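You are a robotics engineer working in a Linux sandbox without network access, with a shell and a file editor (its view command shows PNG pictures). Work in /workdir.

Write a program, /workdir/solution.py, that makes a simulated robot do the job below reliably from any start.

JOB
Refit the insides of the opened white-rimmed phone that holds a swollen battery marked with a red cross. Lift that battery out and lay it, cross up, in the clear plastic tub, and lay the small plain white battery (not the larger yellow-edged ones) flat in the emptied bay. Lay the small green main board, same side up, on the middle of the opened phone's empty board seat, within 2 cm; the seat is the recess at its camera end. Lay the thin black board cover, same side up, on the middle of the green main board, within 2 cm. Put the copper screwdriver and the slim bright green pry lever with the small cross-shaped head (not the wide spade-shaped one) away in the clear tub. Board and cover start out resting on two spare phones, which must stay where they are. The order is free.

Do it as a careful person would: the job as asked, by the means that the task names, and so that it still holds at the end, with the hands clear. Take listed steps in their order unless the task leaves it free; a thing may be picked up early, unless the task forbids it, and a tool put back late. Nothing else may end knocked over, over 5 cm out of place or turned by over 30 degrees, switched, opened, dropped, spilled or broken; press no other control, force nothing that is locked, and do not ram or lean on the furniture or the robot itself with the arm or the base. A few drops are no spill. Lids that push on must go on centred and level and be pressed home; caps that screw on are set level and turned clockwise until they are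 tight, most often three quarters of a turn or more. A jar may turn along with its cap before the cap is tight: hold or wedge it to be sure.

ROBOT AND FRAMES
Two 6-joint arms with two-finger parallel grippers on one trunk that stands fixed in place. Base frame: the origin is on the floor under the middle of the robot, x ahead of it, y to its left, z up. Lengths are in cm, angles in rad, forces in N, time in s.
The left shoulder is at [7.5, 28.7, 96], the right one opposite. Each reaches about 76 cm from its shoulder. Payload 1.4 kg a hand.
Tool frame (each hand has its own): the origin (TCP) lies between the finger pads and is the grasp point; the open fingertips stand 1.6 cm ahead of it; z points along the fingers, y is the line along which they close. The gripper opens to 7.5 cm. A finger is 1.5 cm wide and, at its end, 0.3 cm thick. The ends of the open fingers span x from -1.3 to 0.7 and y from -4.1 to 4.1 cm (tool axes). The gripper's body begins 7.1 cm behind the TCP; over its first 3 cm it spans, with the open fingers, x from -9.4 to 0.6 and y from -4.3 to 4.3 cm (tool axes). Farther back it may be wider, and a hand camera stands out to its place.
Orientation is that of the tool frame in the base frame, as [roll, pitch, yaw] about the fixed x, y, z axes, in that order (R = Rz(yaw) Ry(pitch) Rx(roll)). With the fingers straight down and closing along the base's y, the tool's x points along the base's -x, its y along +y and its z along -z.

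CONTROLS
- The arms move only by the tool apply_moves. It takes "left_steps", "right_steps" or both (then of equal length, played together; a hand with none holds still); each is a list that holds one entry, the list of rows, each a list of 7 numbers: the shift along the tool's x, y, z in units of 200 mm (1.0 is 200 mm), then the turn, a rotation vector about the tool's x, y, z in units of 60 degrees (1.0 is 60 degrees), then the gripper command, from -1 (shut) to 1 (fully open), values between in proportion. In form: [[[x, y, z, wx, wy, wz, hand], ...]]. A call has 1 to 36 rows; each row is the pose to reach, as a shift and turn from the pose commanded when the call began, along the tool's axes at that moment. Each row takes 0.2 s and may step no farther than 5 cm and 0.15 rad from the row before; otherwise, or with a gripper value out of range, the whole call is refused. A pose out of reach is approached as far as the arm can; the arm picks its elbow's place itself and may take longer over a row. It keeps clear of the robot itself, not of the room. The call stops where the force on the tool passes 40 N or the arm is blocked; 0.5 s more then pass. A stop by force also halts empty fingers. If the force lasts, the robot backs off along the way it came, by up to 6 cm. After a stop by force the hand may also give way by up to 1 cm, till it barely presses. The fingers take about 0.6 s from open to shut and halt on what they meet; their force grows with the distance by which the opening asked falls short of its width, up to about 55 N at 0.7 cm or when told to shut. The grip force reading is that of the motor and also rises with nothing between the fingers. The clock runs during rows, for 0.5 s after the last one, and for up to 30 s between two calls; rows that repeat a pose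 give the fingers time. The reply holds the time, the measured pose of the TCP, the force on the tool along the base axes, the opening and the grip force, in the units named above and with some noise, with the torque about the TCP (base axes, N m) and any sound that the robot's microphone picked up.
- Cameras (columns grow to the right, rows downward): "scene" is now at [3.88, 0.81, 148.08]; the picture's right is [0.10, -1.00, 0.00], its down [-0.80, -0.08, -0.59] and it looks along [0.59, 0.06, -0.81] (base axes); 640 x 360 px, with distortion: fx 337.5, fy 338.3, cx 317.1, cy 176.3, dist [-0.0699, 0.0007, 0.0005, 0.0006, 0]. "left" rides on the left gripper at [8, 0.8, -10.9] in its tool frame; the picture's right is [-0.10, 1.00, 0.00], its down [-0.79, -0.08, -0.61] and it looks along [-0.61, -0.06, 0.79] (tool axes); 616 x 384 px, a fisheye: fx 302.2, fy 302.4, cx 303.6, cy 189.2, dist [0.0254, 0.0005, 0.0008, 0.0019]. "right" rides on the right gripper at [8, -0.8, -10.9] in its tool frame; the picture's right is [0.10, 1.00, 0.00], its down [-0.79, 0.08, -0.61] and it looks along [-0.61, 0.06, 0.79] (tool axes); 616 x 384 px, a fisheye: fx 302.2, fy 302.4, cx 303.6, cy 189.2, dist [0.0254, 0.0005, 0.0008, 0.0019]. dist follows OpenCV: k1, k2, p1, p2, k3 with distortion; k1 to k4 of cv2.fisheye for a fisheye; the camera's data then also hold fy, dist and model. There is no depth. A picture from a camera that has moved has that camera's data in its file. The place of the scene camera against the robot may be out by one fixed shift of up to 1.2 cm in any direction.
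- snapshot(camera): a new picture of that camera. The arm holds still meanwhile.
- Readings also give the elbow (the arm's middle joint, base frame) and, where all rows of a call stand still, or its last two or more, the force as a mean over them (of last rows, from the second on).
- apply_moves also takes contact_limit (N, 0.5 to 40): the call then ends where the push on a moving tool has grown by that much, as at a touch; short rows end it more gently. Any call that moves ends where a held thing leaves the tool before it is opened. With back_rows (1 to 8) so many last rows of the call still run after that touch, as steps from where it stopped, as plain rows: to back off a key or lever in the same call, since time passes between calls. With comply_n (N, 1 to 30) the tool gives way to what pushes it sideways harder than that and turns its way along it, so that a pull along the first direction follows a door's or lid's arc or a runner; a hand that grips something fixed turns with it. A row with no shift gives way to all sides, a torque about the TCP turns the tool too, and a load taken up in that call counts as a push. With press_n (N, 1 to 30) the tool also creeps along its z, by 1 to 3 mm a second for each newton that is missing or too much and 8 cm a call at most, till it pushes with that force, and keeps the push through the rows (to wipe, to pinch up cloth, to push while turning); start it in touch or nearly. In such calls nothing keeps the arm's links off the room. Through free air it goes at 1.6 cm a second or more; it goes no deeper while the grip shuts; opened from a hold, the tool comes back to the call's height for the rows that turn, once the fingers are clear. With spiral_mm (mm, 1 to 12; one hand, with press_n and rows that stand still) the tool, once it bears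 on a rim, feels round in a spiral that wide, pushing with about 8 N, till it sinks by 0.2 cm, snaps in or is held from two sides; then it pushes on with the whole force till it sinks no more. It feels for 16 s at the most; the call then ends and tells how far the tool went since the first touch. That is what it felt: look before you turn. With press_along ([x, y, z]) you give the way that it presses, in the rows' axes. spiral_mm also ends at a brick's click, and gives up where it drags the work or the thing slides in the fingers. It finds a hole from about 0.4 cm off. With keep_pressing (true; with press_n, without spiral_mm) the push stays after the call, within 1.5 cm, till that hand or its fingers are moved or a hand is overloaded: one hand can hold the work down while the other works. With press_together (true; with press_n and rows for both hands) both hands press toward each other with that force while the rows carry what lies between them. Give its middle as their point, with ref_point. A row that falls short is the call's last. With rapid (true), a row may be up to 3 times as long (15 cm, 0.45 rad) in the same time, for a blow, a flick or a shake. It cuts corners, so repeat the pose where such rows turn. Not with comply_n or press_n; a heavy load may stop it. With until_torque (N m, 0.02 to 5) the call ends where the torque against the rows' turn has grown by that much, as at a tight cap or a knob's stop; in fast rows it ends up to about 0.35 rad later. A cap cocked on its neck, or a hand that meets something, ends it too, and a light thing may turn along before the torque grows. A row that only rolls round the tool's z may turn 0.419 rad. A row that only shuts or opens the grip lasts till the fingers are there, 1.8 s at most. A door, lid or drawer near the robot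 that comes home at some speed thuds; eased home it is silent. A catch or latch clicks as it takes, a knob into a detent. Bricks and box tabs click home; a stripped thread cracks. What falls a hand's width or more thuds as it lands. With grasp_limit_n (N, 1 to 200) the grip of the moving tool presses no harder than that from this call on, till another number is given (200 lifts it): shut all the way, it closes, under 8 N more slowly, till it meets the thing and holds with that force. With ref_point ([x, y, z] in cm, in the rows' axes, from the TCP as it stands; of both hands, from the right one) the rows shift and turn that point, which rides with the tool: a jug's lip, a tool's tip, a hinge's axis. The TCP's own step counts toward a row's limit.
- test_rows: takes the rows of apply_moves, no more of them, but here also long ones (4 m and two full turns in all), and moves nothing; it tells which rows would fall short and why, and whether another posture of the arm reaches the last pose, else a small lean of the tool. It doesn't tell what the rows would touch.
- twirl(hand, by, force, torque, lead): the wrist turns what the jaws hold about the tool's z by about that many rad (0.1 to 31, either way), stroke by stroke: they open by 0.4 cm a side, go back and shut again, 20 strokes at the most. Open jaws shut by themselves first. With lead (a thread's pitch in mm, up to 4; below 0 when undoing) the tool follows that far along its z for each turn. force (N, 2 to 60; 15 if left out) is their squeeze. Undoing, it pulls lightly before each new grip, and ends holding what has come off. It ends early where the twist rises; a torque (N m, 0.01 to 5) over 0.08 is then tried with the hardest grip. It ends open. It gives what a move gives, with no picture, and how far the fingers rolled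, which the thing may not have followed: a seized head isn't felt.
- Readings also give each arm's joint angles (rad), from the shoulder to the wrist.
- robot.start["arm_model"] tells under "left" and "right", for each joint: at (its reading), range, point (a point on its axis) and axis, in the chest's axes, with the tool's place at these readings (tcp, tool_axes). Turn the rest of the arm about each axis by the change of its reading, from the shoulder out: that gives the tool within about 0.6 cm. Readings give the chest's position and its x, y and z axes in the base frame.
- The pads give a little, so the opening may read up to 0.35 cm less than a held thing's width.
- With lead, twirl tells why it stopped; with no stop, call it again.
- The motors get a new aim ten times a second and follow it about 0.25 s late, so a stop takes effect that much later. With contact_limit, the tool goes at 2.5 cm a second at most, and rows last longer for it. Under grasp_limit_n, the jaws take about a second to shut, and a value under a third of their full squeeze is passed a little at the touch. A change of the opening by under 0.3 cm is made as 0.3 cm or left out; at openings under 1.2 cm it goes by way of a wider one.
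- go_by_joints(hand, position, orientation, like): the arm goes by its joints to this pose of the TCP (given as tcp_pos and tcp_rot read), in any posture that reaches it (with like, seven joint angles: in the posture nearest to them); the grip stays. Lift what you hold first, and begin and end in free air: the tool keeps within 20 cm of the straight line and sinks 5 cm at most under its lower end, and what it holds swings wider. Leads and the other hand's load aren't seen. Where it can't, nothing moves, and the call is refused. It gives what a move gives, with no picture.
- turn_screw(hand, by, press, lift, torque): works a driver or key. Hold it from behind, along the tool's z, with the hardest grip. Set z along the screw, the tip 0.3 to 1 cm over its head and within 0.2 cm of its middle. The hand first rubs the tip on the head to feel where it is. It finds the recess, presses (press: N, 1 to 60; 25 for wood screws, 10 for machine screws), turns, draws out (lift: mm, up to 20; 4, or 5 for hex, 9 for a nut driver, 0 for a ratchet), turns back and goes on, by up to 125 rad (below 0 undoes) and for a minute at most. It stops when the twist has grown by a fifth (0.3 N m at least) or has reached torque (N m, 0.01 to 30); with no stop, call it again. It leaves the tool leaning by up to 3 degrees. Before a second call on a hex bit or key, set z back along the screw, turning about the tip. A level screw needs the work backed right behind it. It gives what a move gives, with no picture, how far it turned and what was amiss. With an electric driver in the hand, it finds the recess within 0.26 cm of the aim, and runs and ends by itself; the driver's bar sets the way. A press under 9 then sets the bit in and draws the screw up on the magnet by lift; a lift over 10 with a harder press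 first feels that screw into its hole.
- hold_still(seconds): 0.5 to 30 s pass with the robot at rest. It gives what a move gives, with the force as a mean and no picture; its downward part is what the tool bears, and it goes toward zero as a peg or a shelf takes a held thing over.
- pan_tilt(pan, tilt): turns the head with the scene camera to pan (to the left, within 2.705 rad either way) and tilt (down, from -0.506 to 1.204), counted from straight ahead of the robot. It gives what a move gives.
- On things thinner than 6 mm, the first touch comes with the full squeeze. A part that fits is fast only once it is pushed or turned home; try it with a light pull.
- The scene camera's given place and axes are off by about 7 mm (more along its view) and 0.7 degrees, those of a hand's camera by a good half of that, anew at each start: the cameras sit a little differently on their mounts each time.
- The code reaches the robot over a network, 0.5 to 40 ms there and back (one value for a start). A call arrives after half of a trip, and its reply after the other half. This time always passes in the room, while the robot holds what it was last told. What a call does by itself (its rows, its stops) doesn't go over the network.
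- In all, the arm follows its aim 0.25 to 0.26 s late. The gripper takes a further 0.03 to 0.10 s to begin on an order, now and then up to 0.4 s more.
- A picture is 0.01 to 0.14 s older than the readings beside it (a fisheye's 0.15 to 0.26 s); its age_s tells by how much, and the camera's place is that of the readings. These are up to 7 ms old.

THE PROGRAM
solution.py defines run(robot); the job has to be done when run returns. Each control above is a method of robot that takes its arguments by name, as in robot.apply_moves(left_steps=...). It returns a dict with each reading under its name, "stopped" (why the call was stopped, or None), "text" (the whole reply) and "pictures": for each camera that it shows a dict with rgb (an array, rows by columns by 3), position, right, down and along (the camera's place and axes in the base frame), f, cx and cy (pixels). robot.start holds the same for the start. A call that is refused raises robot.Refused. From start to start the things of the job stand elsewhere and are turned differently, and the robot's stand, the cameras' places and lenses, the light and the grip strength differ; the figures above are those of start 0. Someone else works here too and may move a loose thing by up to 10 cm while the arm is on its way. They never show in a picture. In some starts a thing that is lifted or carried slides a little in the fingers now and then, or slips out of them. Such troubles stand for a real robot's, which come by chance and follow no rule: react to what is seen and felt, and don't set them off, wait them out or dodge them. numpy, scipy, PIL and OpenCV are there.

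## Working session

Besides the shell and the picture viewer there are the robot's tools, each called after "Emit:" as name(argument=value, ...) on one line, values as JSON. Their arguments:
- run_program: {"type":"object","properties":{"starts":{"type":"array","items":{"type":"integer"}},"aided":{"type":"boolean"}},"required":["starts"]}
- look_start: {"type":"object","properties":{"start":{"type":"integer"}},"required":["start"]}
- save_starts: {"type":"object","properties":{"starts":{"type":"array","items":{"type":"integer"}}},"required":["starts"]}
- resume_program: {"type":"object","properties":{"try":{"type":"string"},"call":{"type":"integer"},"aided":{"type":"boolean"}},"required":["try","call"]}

Start 0 reads:
clock: 0.0
left_tcp_pos: [26.01, 8.1, 99.16]
left_tcp_rot: [-3.133, -0.002, 3.141]
left_contact_force: [0.3, 1.0, -0.2]
left_moment: [-0.03, 0.03, 0.01]
left_finger_gap: 7.5
left_grasp_force: 0.0
left_joint angles: [0.728, 0.209, 0.0, 1.548, 1.381, 1.562, 0.728]
left_elbow: [11.59, 25.0, 121.81]
right_tcp_pos: [29.69, -15.42, 99.13]
right_tcp_rot: [-3.138, 0.007, -3.138]
right_contact_force: [0.0, 0.2, -0.2]
right_moment: [-0.01, 0.02, 0.01]
right_finger_gap: 7.5
right_grasp_force: 0.0
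right_joint angles: [0.483, 0.166, 0.0, 1.599, 1.372, 1.578, 0.48]
right_elbow: [11.61, -27.0, 122.01]
chest position: [0.0, 0.0, 95.99]
chest axes: [[1.0, -0.0002, 0.0], [0.0002, 1.0, 0.0], [0.0, 0.0, 1.0]]
head pan, tilt: [0.096, 0.941]
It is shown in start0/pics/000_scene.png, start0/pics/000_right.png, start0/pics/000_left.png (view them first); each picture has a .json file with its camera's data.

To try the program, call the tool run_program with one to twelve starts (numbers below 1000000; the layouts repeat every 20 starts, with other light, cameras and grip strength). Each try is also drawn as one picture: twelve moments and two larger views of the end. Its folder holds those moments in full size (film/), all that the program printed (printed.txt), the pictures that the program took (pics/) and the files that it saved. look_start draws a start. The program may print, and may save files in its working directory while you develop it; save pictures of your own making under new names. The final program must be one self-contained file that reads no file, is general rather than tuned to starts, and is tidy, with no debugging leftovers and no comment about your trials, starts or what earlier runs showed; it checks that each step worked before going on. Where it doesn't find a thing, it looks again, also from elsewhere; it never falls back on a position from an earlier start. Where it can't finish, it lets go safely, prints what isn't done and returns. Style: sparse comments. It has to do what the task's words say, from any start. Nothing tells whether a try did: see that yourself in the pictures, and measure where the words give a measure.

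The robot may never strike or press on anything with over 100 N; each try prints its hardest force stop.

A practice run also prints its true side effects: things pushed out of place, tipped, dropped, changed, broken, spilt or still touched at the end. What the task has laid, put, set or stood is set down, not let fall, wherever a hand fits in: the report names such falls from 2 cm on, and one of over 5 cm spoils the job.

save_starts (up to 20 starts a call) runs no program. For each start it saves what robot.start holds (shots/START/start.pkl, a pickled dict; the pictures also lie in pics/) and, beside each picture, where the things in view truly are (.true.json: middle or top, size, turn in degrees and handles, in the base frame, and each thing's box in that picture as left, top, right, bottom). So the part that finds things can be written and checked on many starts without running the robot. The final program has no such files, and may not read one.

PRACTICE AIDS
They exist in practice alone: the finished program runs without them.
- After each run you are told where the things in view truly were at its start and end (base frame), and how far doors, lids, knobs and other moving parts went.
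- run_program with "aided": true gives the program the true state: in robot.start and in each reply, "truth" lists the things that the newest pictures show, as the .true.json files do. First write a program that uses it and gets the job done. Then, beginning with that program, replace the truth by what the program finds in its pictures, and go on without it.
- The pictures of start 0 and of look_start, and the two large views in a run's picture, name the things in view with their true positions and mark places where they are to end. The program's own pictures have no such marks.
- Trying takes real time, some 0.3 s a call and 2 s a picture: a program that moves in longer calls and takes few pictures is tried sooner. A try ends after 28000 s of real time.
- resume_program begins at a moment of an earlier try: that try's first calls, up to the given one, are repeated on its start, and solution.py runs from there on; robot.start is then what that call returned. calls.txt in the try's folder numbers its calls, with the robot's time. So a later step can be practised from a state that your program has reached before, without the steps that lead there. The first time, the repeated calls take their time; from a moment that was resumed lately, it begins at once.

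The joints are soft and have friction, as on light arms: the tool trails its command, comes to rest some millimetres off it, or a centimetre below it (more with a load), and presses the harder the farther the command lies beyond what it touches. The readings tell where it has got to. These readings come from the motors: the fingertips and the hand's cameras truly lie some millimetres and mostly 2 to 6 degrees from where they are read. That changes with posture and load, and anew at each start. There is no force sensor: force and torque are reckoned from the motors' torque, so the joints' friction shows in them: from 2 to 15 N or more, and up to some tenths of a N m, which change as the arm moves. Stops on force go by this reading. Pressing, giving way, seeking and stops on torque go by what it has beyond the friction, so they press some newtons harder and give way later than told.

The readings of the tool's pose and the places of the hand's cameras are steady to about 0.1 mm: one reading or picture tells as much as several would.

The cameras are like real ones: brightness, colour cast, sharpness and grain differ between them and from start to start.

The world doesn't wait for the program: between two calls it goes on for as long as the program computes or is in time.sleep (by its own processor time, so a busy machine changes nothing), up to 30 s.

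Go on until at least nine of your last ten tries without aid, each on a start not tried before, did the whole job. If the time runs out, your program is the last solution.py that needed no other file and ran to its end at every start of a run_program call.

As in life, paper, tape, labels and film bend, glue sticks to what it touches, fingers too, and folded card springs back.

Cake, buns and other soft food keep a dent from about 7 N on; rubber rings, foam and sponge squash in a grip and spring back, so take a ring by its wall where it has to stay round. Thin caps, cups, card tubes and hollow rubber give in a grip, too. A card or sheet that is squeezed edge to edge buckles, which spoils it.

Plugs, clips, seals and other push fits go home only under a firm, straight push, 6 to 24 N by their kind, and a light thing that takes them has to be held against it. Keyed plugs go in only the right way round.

```bash
cd /workdir && ls -laR . | head -50 && cat start0/pics/*.json; nproc; free -g; python3 -c "import cv2, numpy, scipy; print(cv2.__version__, numpy.__version__, scipy.__version__)"; pip list 2>/dev/null
```

```text
.:
total 16
drwxr-xr-x  4 agent agent 4096 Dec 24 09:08 .
drwxr-xr-x 22 root  root  4096 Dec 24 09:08 ..
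drwxr-xr-x  2 agent agent 4096 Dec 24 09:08 pics
drwxr-xr-x  3 agent agent 4096 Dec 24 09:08 start0

./pics:
total 8
drwxr-xr-x 2 agent agent 4096 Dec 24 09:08 .
drwxr-xr-x 4 agent agent 4096 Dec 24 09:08 ..

./start0:
total 12
drwxr-xr-x 3 agent agent 4096 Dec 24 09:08 .
drwxr-xr-x 4 agent agent 4096 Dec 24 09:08 ..
drwxr-xr-x 2 agent agent 4096 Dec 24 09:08 pics

./start0/pics:
total 1124
drwxr-xr-x 2 agent agent   4096 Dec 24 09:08 .
drwxr-xr-x 3 agent agent   4096 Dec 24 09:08 ..
-rw-r--r-- 1 agent agent    272 Jan  1  1970 000_left.json
-rw-r--r-- 1 agent agent 342960 Jan  1  1970 000_left.png
-rw-r--r-- 1 agent agent    273 Jan  1  1970 000_right.json
-rw-r--r-- 1 agent agent 406877 Jan  1  1970 000_right.png
-rw-r--r-- 1 agent agent    270 Jan  1  1970 000_scene.json
-rw-r--r-- 1 agent agent 376118 Jan  1  1970 000_scene.png
{"position": [18.04, 8.98, 110.14], "right": [0.0965, 0.9953, -0.0101], "down": [0.7882, -0.0703, 0.6114], "along": [0.6078, -0.0669, -0.7913], "f": 302.2, "cx": 303.6, "cy": 189.2, "fy": 302.4, "dist": [0.0254, 0.0005, 0.0008, 0.0019], "model": "fisheye", "age_s": 0.157}{"position": [21.58, -16.18, 109.99], "right": [-0.1009, 0.9949, -0.0053], "down": [0.7825, 0.0827, 0.6172], "along": [0.6145, 0.0581, -0.7867], "f": 302.2, "cx": 303.6, "cy": 189.2, "fy": 302.4, "dist": [0.0254, 0.0005, 0.0008, 0.0019], "model": "fisheye", "age_s": 0.231}{"position": [3.88, 0.81, 148.08], "right": [0.0951, -0.9955, 0.0], "down": [-0.804, -0.0768, -0.5897], "along": [0.587, 0.0561, -0.8076], "f": 337.5, "cx": 317.1, "cy": 176.3, "fy": 338.3, "dist": [-0.0699, 0.0007, 0.0005, 0.0006, 0], "model": "radial", "age_s": 0.115}2
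               total        used        free      shared  buff/cache   available
Mem:               3           0           3           0           0           3
Swap:              0           0           0
4.12.0 2.3.5 1.16.1
```

View /workdir/start0/pics/000_scene.png

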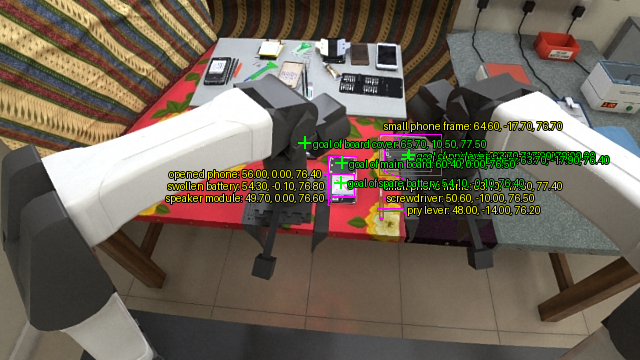

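View /workdir/start0/pics/000_right.png

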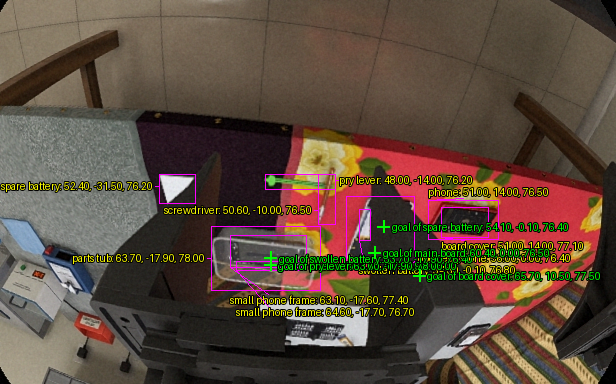

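View /workdir/start0/pics/000_left.png

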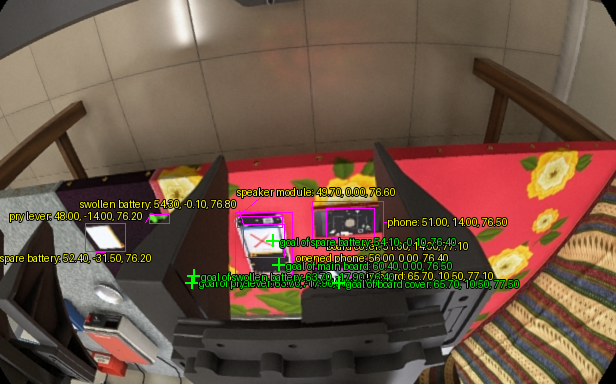

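Emit:
save_starts(starts=[0,1,2,3,4,5,6,7,8,9,10,11,12,13,14,15,16,17,18,19])

```text
shots/0: start.pkl, pics/000_scene.true.json, pics/000_right.true.json, pics/000_left.true.json
shots/1: start.pkl, pics/000_scene.true.json, pics/000_right.true.json, pics/000_left.true.json
shots/2: start.pkl, pics/000_scene.true.json, pics/000_right.true.json, pics/000_left.true.json
shots/3: start.pkl, pics/000_scene.true.json, pics/000_right.true.json, pics/000_left.true.json
shots/4: start.pkl, pics/000_scene.true.json, pics/000_right.true.json, pics/000_left.true.json
shots/5: start.pkl, pics/000_scene.true.json, pics/000_right.true.json, pics/000_left.true.json
shots/6: start.pkl, pics/000_scene.true.json, pics/000_right.true.json, pics/000_left.true.json
shots/7: start.pkl, pics/000_scene.true.json, pics/000_right.true.json, pics/000_left.true.json
shots/8: start.pkl, pics/000_scene.true.json, pics/000_right.true.json, pics/000_left.true.json
shots/9: start.pkl, pics/000_scene.true.json, pics/000_right.true.json, pics/000_left.true.json
shots/10: start.pkl, pics/000_scene.true.json, pics/000_right.true.json, pics/000_left.true.json
shots/11: start.pkl, pics/000_scene.true.json, pics/000_right.true.json, pics/000_left.true.json
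shots/12: start.pkl, pics/000_scene.true.json, pics/000_right.true.json, pics/000_left.true.json
shots/13: start.pkl, pics/000_scene.true.json, pics/000_right.true.json, pics/000_left.true.json
shots/14: start.pkl, pics/000_scene.true.json, pics/000_right.true.json, pics/000_left.true.json
shots/15: start.pkl, pics/000_scene.true.json, pics/000_right.true.json, pics/000_left.true.json
shots/16: start.pkl, pics/000_scene.true.json, pics/000_right.true.json, pics/000_left.true.json
shots/17: start.pkl, pics/000_scene.true.json, pics/000_right.true.json, pics/000_left.true.json
shots/18: start.pkl, pics/000_scene.true.json, pics/000_right.true.json, pics/000_left.true.json
shots/19: start.pkl, pics/000_scene.true.json, pics/000_right.true.json, pics/000_left.true.json
```

Emit:
look_start(start=1)

```text
clock: 0.0
left_tcp_pos: [30.81, 13.07, 99.13]
left_tcp_rot: [3.14, 0.007, 3.14]
left_contact_force: [-0.3, -0.7, 0.3]
left_moment: [0.04, -0.01, -0.02]
left_finger_gap: 7.51
left_grasp_force: 0.1
left_joint angles: [0.529, 0.248, 0.0, 1.499, 1.389, 1.576, 0.527]
left_elbow: [13.28, 25.72, 121.6]
right_tcp_pos: [30.51, -13.24, 99.13]
right_tcp_rot: [3.134, -0.002, -3.138]
right_contact_force: [-0.6, -0.3, 0.3]
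right_moment: [0.02, -0.01, -0.01]
right_finger_gap: 7.51
right_grasp_force: 0.0
right_joint angles: [0.522, 0.237, 0.0, 1.515, 1.388, 1.564, 0.518]
right_elbow: [13.09, -25.9, 121.7]
chest position: [0.0, 0.0, 96.01]
chest axes: [[1.0, -0.0002, 0.0], [0.0002, 1.0, 0.0], [0.0, 0.0, 1.0]]
head pan, tilt: [0.276, 1.201]
pictures: runs/002_start1/pics/000_scene.png, runs/002_start1/pics/000_right.png, runs/002_start1/pics/000_left.png
```

```bash
cd /workdir && ls shots/0 shots/0/pics; cat shots/0/pics/*.true.json; python3 -c "
import pickle
d=pickle.load(open('shots/0/start.pkl','rb'))
for k,v in d.items():
    if k=='pictures':
        for c,p in v.items(): print(c,{a:(b if a!='rgb' else b.shape) for a,b in p.items()})
    else: print(k,repr(v))
"; python3 -c "import sklearn" ; python3 -c "import torch"; python3 -c "import matplotlib"; python3 -c "import numba"; which gcc g++ cc; python3 --version
```

```text
shots/0:
pics
start.pkl

shots/0/pics:
000_left.json
000_left.png
000_left.true.json
000_right.json
000_right.png
000_right.true.json
000_scene.json
000_scene.png
000_scene.true.json
{"time_s": 0.0, "things": [{"name": "screwdriver", "centre": [50.6, -10.0, 76.5], "size": [0.7, 0.8, 10.8], "yaw": -92.0, "tilt": 86, "foot_top_z": [75.7, 77.4]}, {"name": "parts tub", "centre": [63.7, -17.9, 78.0], "size": [17.4, 12.4, 4.0], "yaw": 90.0, "tilt": 0, "foot_top_z": [76.0, 80.0]}, {"name": "pry lever", "centre": [48.0, -14.0, 76.2], "size": [1.9, 9.8, 0.5], "yaw": 0.0, "tilt": 0, "foot_top_z": [76.0, 76.5], "box": [149, 214, 169, 223]}, {"name": "swollen battery", "centre": [54.3, -0.1, 76.8], "size": [5.8, 6.9, 0.8], "yaw": -90.0, "tilt": 0, "foot_top_z": [76.3, 77.2], "box": [243, 224, 284, 257]}, {"name": "parts tub", "top": [63.7, -17.9, 76.4], "size": [14.6, 9.6], "yaw":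 90.0}, {"name": "spare battery", "centre": [52.4, -31.5, 76.2], "size": [5.8, 6.9, 0.4], "yaw": 4.0, "tilt": 0, "foot_top_z": [76.0, 76.4], "box": [85, 223, 125, 251]}, {"name": "battery bay", "top": [54.1, -0.1, 76.4], "size": [6.4, 6.8], "yaw": -90.0}, {"name": "main board", "centre": [65.7, 10.5, 77.1], "size": [5.4, 5.0, 0.2], "yaw": -153.0, "tilt": 0, "foot_top_z": [77.0, 77.2], "box": [311, 268, 348, 285]}, {"name": "board cover seat", "top": [60.4, 0.0, 76.5], "size": [7.1, 5.7], "yaw": -90.0}, {"name": "board cover", "centre": [51.0, 14.0, 77.1], "size": [6.9, 5.4, 0.1], "yaw": -90.0, "tilt": 0, "foot_top_z": [77.0, 77.2], "box": [326, 208, 374, 237]}, {"name": "speaker module", "centre": [49.7, 0.0, 76.6], "size": [6.9, 1.6, 0.2], "yaw": -90.0, "tilt": 0, "foot_top_z": [76.5, 76.7], "box": [237, 216, 282, 227]}, {"name": "phone", "centre": [51.0, 14.0, 76.5], "size": [6.2, 11.4, 1.0], "yaw": 0.0, "tilt": 0, "foot_top_z": [76.0, 77.0], "box": [312, 201, 383, 239]}, {"name": "opened phone", "centre": [56.0, 0.0, 76.4], "size": [7.5, 14.8, 0.7], "yaw": -90.0, "tilt": 0, "foot_top_z": [76.0, 76.7], "box": [235, 212, 292, 275]}, {"name": "small phone frame", "centre": [63.1, -17.6, 77.4], "size": [6.6, 12.8, 0.6], "yaw": -177.0, "tilt": 0, "foot_top_z": [77.0, 77.7]}, {"name": "small phone frame", "centre": [64.6, -17.7, 76.7], "size": [6.6, 12.8, 0.6], "yaw": 178.0, "tilt": 0, "foot_top_z": [76.4, 77.0]}]}{"time_s": 0.0, "things": [{"name": "screwdriver", "centre": [50.6, -10.0, 76.5], "size": [0.7, 0.8, 10.8], "yaw": -92.0, "tilt": 86, "foot_top_z": [75.7, 77.4], "box": [318, 174, 335, 224]}, {"name": "parts tub", "centre": [63.7, -17.9, 78.0], "size": [17.4, 12.4, 4.0], "yaw": 90.0, "tilt": 0, "foot_top_z": [76.0, 80.0], "box": [211, 226, 320, 290]}, {"name": "pry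 lever", "centre": [48.0, -14.0, 76.2], "size": [1.9, 9.8, 0.5], "yaw": 0.0, "tilt": 0, "foot_top_z": [76.0, 76.5], "box": [265, 174, 335, 189]}, {"name": "swollen battery", "centre": [54.3, -0.1, 76.8], "size": [5.8, 6.9, 0.8], "yaw": -90.0, "tilt": 0, "foot_top_z": [76.3, 77.2], "box": [359, 209, 370, 240]}, {"name": "parts tub", "top": [63.7, -17.9, 76.4], "size": [14.6, 9.6], "yaw": 90.0}, {"name": "spare battery", "centre": [52.4, -31.5, 76.2], "size": [5.8, 6.9, 0.4], "yaw": 4.0, "tilt": 0, "foot_top_z": [76.0, 76.4], "box": [159, 174, 195, 203]}, {"name": "battery bay", "top": [54.1, -0.1, 76.4], "size": [6.4, 6.8], "yaw": -90.0}, {"name": "main board", "centre": [65.7, 10.5, 77.1], "size": [5.4, 5.0, 0.2], "yaw": -153.0, "tilt": 0, "foot_top_z": [77.0, 77.2]}, {"name": "board cover seat", "top": [60.4, 0.0, 76.5], "size": [7.1, 5.7], "yaw": -90.0}, {"name": "board cover", "centre": [51.0, 14.0, 77.1], "size": [6.9, 5.4, 0.1], "yaw": -90.0, "tilt": 0, "foot_top_z": [77.0, 77.2], "box": [441, 207, 488, 237]}, {"name": "speaker module", "centre": [49.7, 0.0, 76.6], "size": [6.9, 1.6, 0.2], "yaw": -90.0, "tilt": 0, "foot_top_z": [76.5, 76.7]}, {"name": "phone", "centre": [51.0, 14.0, 76.5], "size": [6.2, 11.4, 1.0], "yaw": 0.0, "tilt": 0, "foot_top_z": [76.0, 77.0], "box": [428, 200, 498, 239]}, {"name": "opened phone", "centre": [56.0, 0.0, 76.4], "size": [7.5, 14.8, 0.7], "yaw": -90.0, "tilt": 0, "foot_top_z": [76.0, 76.7], "box": [346, 196, 414, 262]}, {"name": "small phone frame", "centre": [63.1, -17.6, 77.4], "size": [6.6, 12.8, 0.6], "yaw": -177.0, "tilt": 0, "foot_top_z": [77.0, 77.7], "box": [230, 235, 306, 267]}, {"name": "small phone frame", "centre": [64.6, -17.7, 76.7], "size": [6.6, 12.8, 0.6], "yaw": 178.0, "tilt": 0, "foot_top_z": [76.4, 77.0], "box":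 [236, 261, 301, 270]}]}{"time_s": 0.0, "things": [{"name": "screwdriver", "centre": [50.6, -10.0, 76.5], "size": [0.7, 0.8, 10.8], "yaw": -92.0, "tilt": 86, "foot_top_z": [75.7, 77.4], "box": [379, 183, 383, 218]}, {"name": "parts tub", "centre": [63.7, -17.9, 78.0], "size": [17.4, 12.4, 4.0], "yaw": 90.0, "tilt": 0, "foot_top_z": [76.0, 80.0], "box": [379, 134, 441, 175]}, {"name": "pry lever", "centre": [48.0, -14.0, 76.2], "size": [1.9, 9.8, 0.5], "yaw": 0.0, "tilt": 0, "foot_top_z": [76.0, 76.5], "box": [377, 208, 403, 211]}, {"name": "swollen battery", "centre": [54.3, -0.1, 76.8], "size": [5.8, 6.9, 0.8], "yaw": -90.0, "tilt": 0, "foot_top_z": [76.3, 77.2], "box": [331, 174, 354, 197]}, {"name": "parts tub", "top": [63.7, -17.9, 76.4], "size": [14.6, 9.6], "yaw": 90.0}, {"name": "spare battery", "centre": [52.4, -31.5, 76.2], "size": [5.8, 6.9, 0.4], "yaw": 4.0, "tilt": 0, "foot_top_z": [76.0, 76.4]}, {"name": "battery bay", "top": [54.1, -0.1, 76.4], "size": [6.4, 6.8], "yaw": -90.0}, {"name": "main board", "centre": [65.7, 10.5, 77.1], "size": [5.4, 5.0, 0.2], "yaw": -153.0, "tilt": 0, "foot_top_z": [77.0, 77.2]}, {"name": "board cover seat", "top": [60.4, 0.0, 76.5], "size": [7.1, 5.7], "yaw": -90.0}, {"name": "board cover", "centre": [51.0, 14.0, 77.1], "size": [6.9, 5.4, 0.1], "yaw": -90.0, "tilt": 0, "foot_top_z": [77.0, 77.2]}, {"name": "speaker module", "centre": [49.7, 0.0, 76.6], "size": [6.9, 1.6, 0.2], "yaw": -90.0, "tilt": 0, "foot_top_z": [76.5, 76.7], "box": [331, 196, 355, 203]}, {"name": "phone", "centre": [51.0, 14.0, 76.5], "size": [6.2, 11.4, 1.0], "yaw": 0.0, "tilt": 0, "foot_top_z": [76.0, 77.0]}, {"name": "opened phone", "centre": [56.0, 0.0, 76.4], "size": [7.5, 14.8, 0.7], "yaw": -90.0, "tilt": 0, "foot_top_z": [76.0, 76.7], "box": [328, 156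, 357, 205]}, {"name": "small phone frame", "centre": [63.1, -17.6, 77.4], "size": [6.6, 12.8, 0.6], "yaw": -177.0, "tilt": 0, "foot_top_z": [77.0, 77.7], "box": [384, 151, 431, 171]}, {"name": "small phone frame", "centre": [64.6, -17.7, 76.7], "size": [6.6, 12.8, 0.6], "yaw": 178.0, "tilt": 0, "foot_top_z": [76.4, 77.0], "box": [384, 147, 431, 164]}]}stopped None
text 'clock: 0.0\nleft_tcp_pos: [26.01, 8.1, 99.16]\nleft_tcp_rot: [-3.133, -0.002, 3.141]\nleft_contact_force: [0.3, 1.0, -0.2]\nleft_moment: [-0.03, 0.03, 0.01]\nleft_finger_gap: 7.5\nleft_grasp_force: 0.0\nleft_joint angles: [0.728, 0.209, 0.0, 1.548, 1.381, 1.562, 0.728]\nleft_elbow: [11.59, 25.0, 121.81]\nright_tcp_pos: [29.69, -15.42, 99.13]\nright_tcp_rot: [-3.138, 0.007, -3.138]\nright_contact_force: [0.0, 0.2, -0.2]\nright_moment: [-0.01, 0.02, 0.01]\nright_finger_gap: 7.5\nright_grasp_force: 0.0\nright_joint angles: [0.483, 0.166, 0.0, 1.599, 1.372, 1.578, 0.48]\nright_elbow: [11.61, -27.0, 122.01]\nchest position: [0.0, 0.0, 95.99]\nchest axes: [[1.0, -0.0002, 0.0], [0.0002, 1.0, 0.0], [0.0, 0.0, 1.0]]\nhead pan, tilt: [0.096, 0.941]'
clock 0.0
left_tcp_pos [26.01, 8.1, 99.16]
left_tcp_rot [-3.133, -0.002, 3.141]
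left_contact_force [0.3, 1.0, -0.2]
left_moment [-0.03, 0.03, 0.01]
left_finger_gap 7.5
left_grasp_force 0.0
left_joint angles [0.728, 0.209, 0.0, 1.548, 1.381, 1.562, 0.728]
left_elbow [11.59, 25.0, 121.81]
right_tcp_pos [29.69, -15.42, 99.13]
right_tcp_rot [-3.138, 0.007, -3.138]
right_contact_force [0.0, 0.2, -0.2]
right_moment [-0.01, 0.02, 0.01]
right_finger_gap 7.5
right_grasp_force 0.0
right_joint angles [0.483, 0.166, 0.0, 1.599, 1.372, 1.578, 0.48]
right_elbow [11.61, -27.0, 122.01]
chest position [0.0, 0.0, 95.99]
chest axes [[1.0, -0.0002, 0.0], [0.0002, 1.0, 0.0], [0.0, 0.0, 1.0]]
head pan, tilt [0.096, 0.941]
scene {'position': array([  3.88,   0.81, 148.08]), 'right': array([ 0.0951, -0.9955,  0.    ]), 'down': array([-0.804 , -0.0768, -0.5897]), 'along': array([ 0.587 ,  0.0561, -0.8076]), 'f': 337.5, 'cx': 317.1, 'cy': 176.3, 'fy': 338.3, 'dist': array([-0.0699,  0.0007,  0.0005,  0.0006,  0.    ]), 'model': 'radial', 'age_s': 0.115, 'rgb': (360, 640, 3)}
right {'position': array([ 21.58, -16.18, 109.99]), 'right': array([-0.1009,  0.9949, -0.0053]), 'down': array([0.7825, 0.0827, 0.6172]), 'along': array([ 0.6145,  0.0581, -0.7867]), 'f': 302.2, 'cx': 303.6, 'cy': 189.2, 'fy': 302.4, 'dist': array([0.0254, 0.0005, 0.0008, 0.0019]), 'model': 'fisheye', 'age_s': 0.231, 'rgb': (384, 616, 3)}
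left {'position': array([ 18.04,   8.98, 110.14]), 'right': array([ 0.0965,  0.9953, -0.0101]), 'down': array([ 0.7882, -0.0703,  0.6114]), 'along': array([ 0.6078, -0.0669, -0.7913]), 'f': 302.2, 'cx': 303.6, 'cy': 189.2, 'fy': 302.4, 'dist': array([0.0254, 0.0005, 0.0008, 0.0019]), 'model': 'fisheye', 'age_s': 0.157, 'rgb': (384, 616, 3)}
arm_model {'left': {'at': [0.72693, 0.20892, 0.0, 1.54741, 1.38038, 1.56259, 0.72745], 'range': [[-2.58309, 3.01942], [-1.53589, 2.05949], [0.0, 0.0], [0.03491, 3.05433], [-1.53589, 1.53589], [0.03491, 3.10669], [-2.05949, 2.05949]], 'point': [[6.0, 30.0, -4.09], [7.49, 28.67, 0.0], [7.49, 28.67, 0.0], [11.58, 25.03, 25.83], [30.4, 8.29, 27.2], [33.38, 5.64, 19.82], [30.42, 8.23, 16.27]], 'axis': [[0.0, 0.0, -1.0], [0.6646, 0.7472, 0.0], [0.0, 0.0, 0.0], [0.6646, 0.7472, 0.0], [0.6646, 0.7472, 0.0], [0.7472, -0.6646, 0.0049], [0.0018, 0.0094, 1.0]], 'slides': [False, False, False, False, False, False, False], 'tcp': [26.0, 8.11, 3.18], 'tool_axes': [[-1.0, -0.0003, 0.0018], [-0.0004, 1.0, -0.0094], [-0.0018, -0.0094, -1.0]]}, 'right': {'at': [0.48258, 0.16598, 0.0, 1.5989, 1.37235, 1.57778, 0.47962], 'range': [[-2.58309, 3.01942], [-1.53589, 2.05949], [0.0, 0.0], [0.03491, 3.05433], [-1.53589, 1.53589], [0.03491, 3.10669], [-2.05949, 2.05949]], 'point': [[6.0, -30.0, -4.09], [7.77, -29.07, 0.0], [7.77, -29.07, 0.0], [11.63, -27.05, 26.04], [33.95, -15.35, 27.2], [37.48, -13.5, 19.82], [34.01, -15.35, 16.27]], 'axis': [[0.0, 0.0, 1.0], [-0.4641, 0.8858, 0.0], [0.0, 0.0, 0.0], [-0.4641, 0.8858, 0.0], [-0.4641, 0.8858, 0.0], [-0.8858, -0.4641, -0.0043], [0.007, -0.0041, -1.0]], 'slides': [False, False, False, False, False, False, False], 'tcp': [29.7, -15.42, 3.14], 'tool_axes': [[-1.0, -0.003, -0.007], [-0.0029, 1.0, -0.0042], [0.007, -0.0041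, -1.0]]}}
Python 3.13.15Traceback (most recent call last):
  File "<string>", line 1, in <module>
    import sklearn
ModuleNotFoundError: No module named 'sklearn'
Traceback (most recent call last):
  File "<string>", line 1, in <module>
    import torch
ModuleNotFoundError: No module named 'torch'
Traceback (most recent call last):
  File "<string>", line 1, in <module>
    import matplotlib
ModuleNotFoundError: No module named 'matplotlib'
Traceback (most recent call last):
  File "<string>", line 1, in <module>
    import numba
ModuleNotFoundError: No module named 'numba'
which: no gcc in (/usr/local/sbin:/usr/local/bin:/usr/sbin:/usr/bin:/sbin:/bin)
which: no g++ in (/usr/local/sbin:/usr/local/bin:/usr/sbin:/usr/bin:/sbin:/bin)
which: no cc in (/usr/local/sbin:/usr/local/bin:/usr/sbin:/usr/bin:/sbin:/bin)
```

View /workdir/runs/002_start1/pics/000_scene.png

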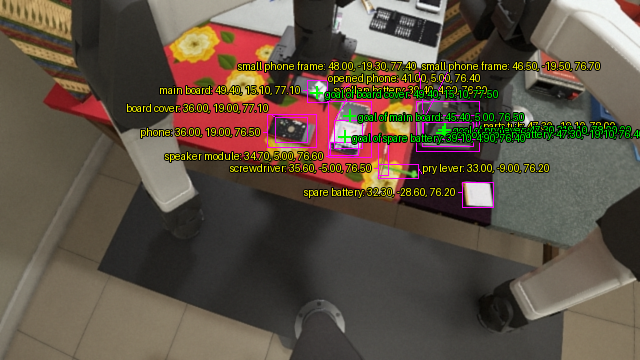

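```bash
cd /workdir && mkdir -p dev && cat > dev/tab.py <<'E'
import json,glob,pickle,collections
T=collections.defaultdict(dict)
for s in range(20):
    d=pickle.load(open(f'shots/{s}/start.pkl','rb'))
    print(s,d['left_tcp_pos'],d['right_tcp_pos'],d['head pan, tilt'],d['chest position'],d['pictures']['scene']['position'],[ (round(p['f']),round(p['cx']),round(p['cy']),p['rgb'].shape) for p in d['pictures'].values()])
    for f in glob.glob(f'shots/{s}/pics/*.true.json'):
        for t in json.load(open(f))['things']:
            c=t.get('centre') or t.get('top')
            T[t['name']+('' if 'centre' in t else '_top')].setdefault(s,set()).add((tuple(c),t['yaw'],tuple(t['size'])))
for n in T:
    print(n, {x[2] for v in T[n].values() for x in v})
    print('   ',' | '.join(f"{s}:"+','.join(f"{x[0][0]} {x[0][1]} {x[0][2]} {x[1]:.0f}" for x in v) for s,v in T[n].items()))
E
python3 dev/tab.py
python3 -c "
import cv2,numpy as np
ims=[cv2.imread(f'shots/{s}/pics/000_scene.png') for s in range(9)]
cv2.imwrite('pics/m.png',np.vstack([np.hstack(ims[i*3:i*3+3]) for i in range(3)]))"
```

```text
0 [26.01, 8.1, 99.16] [29.69, -15.42, 99.13] [0.096, 0.941] [0.0, 0.0, 95.99] [  3.88   0.81 148.08] [(338, 317, 176, (360, 640, 3)), (302, 304, 189, (384, 616, 3)), (302, 304, 189, (384, 616, 3))]
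1 [30.81, 13.07, 99.13] [30.51, -13.24, 99.13] [0.276, 1.201] [0.0, 0.0, 96.01] [  1.49   1.72 146.14] [(310, 317, 176, (360, 640, 3)), (302, 304, 189, (384, 616, 3)), (302, 304, 189, (384, 616, 3))]Traceback (most recent call last):
  File "/workdir/dev/tab.py", line 9, in <module>
    T[t['name']+('' if 'centre' in t else '_top')].setdefault(s,set()).add((tuple(c),t['yaw'],tuple(t['size'])))
                                                                                     ~^^^^^^^
KeyError: 'yaw'
```

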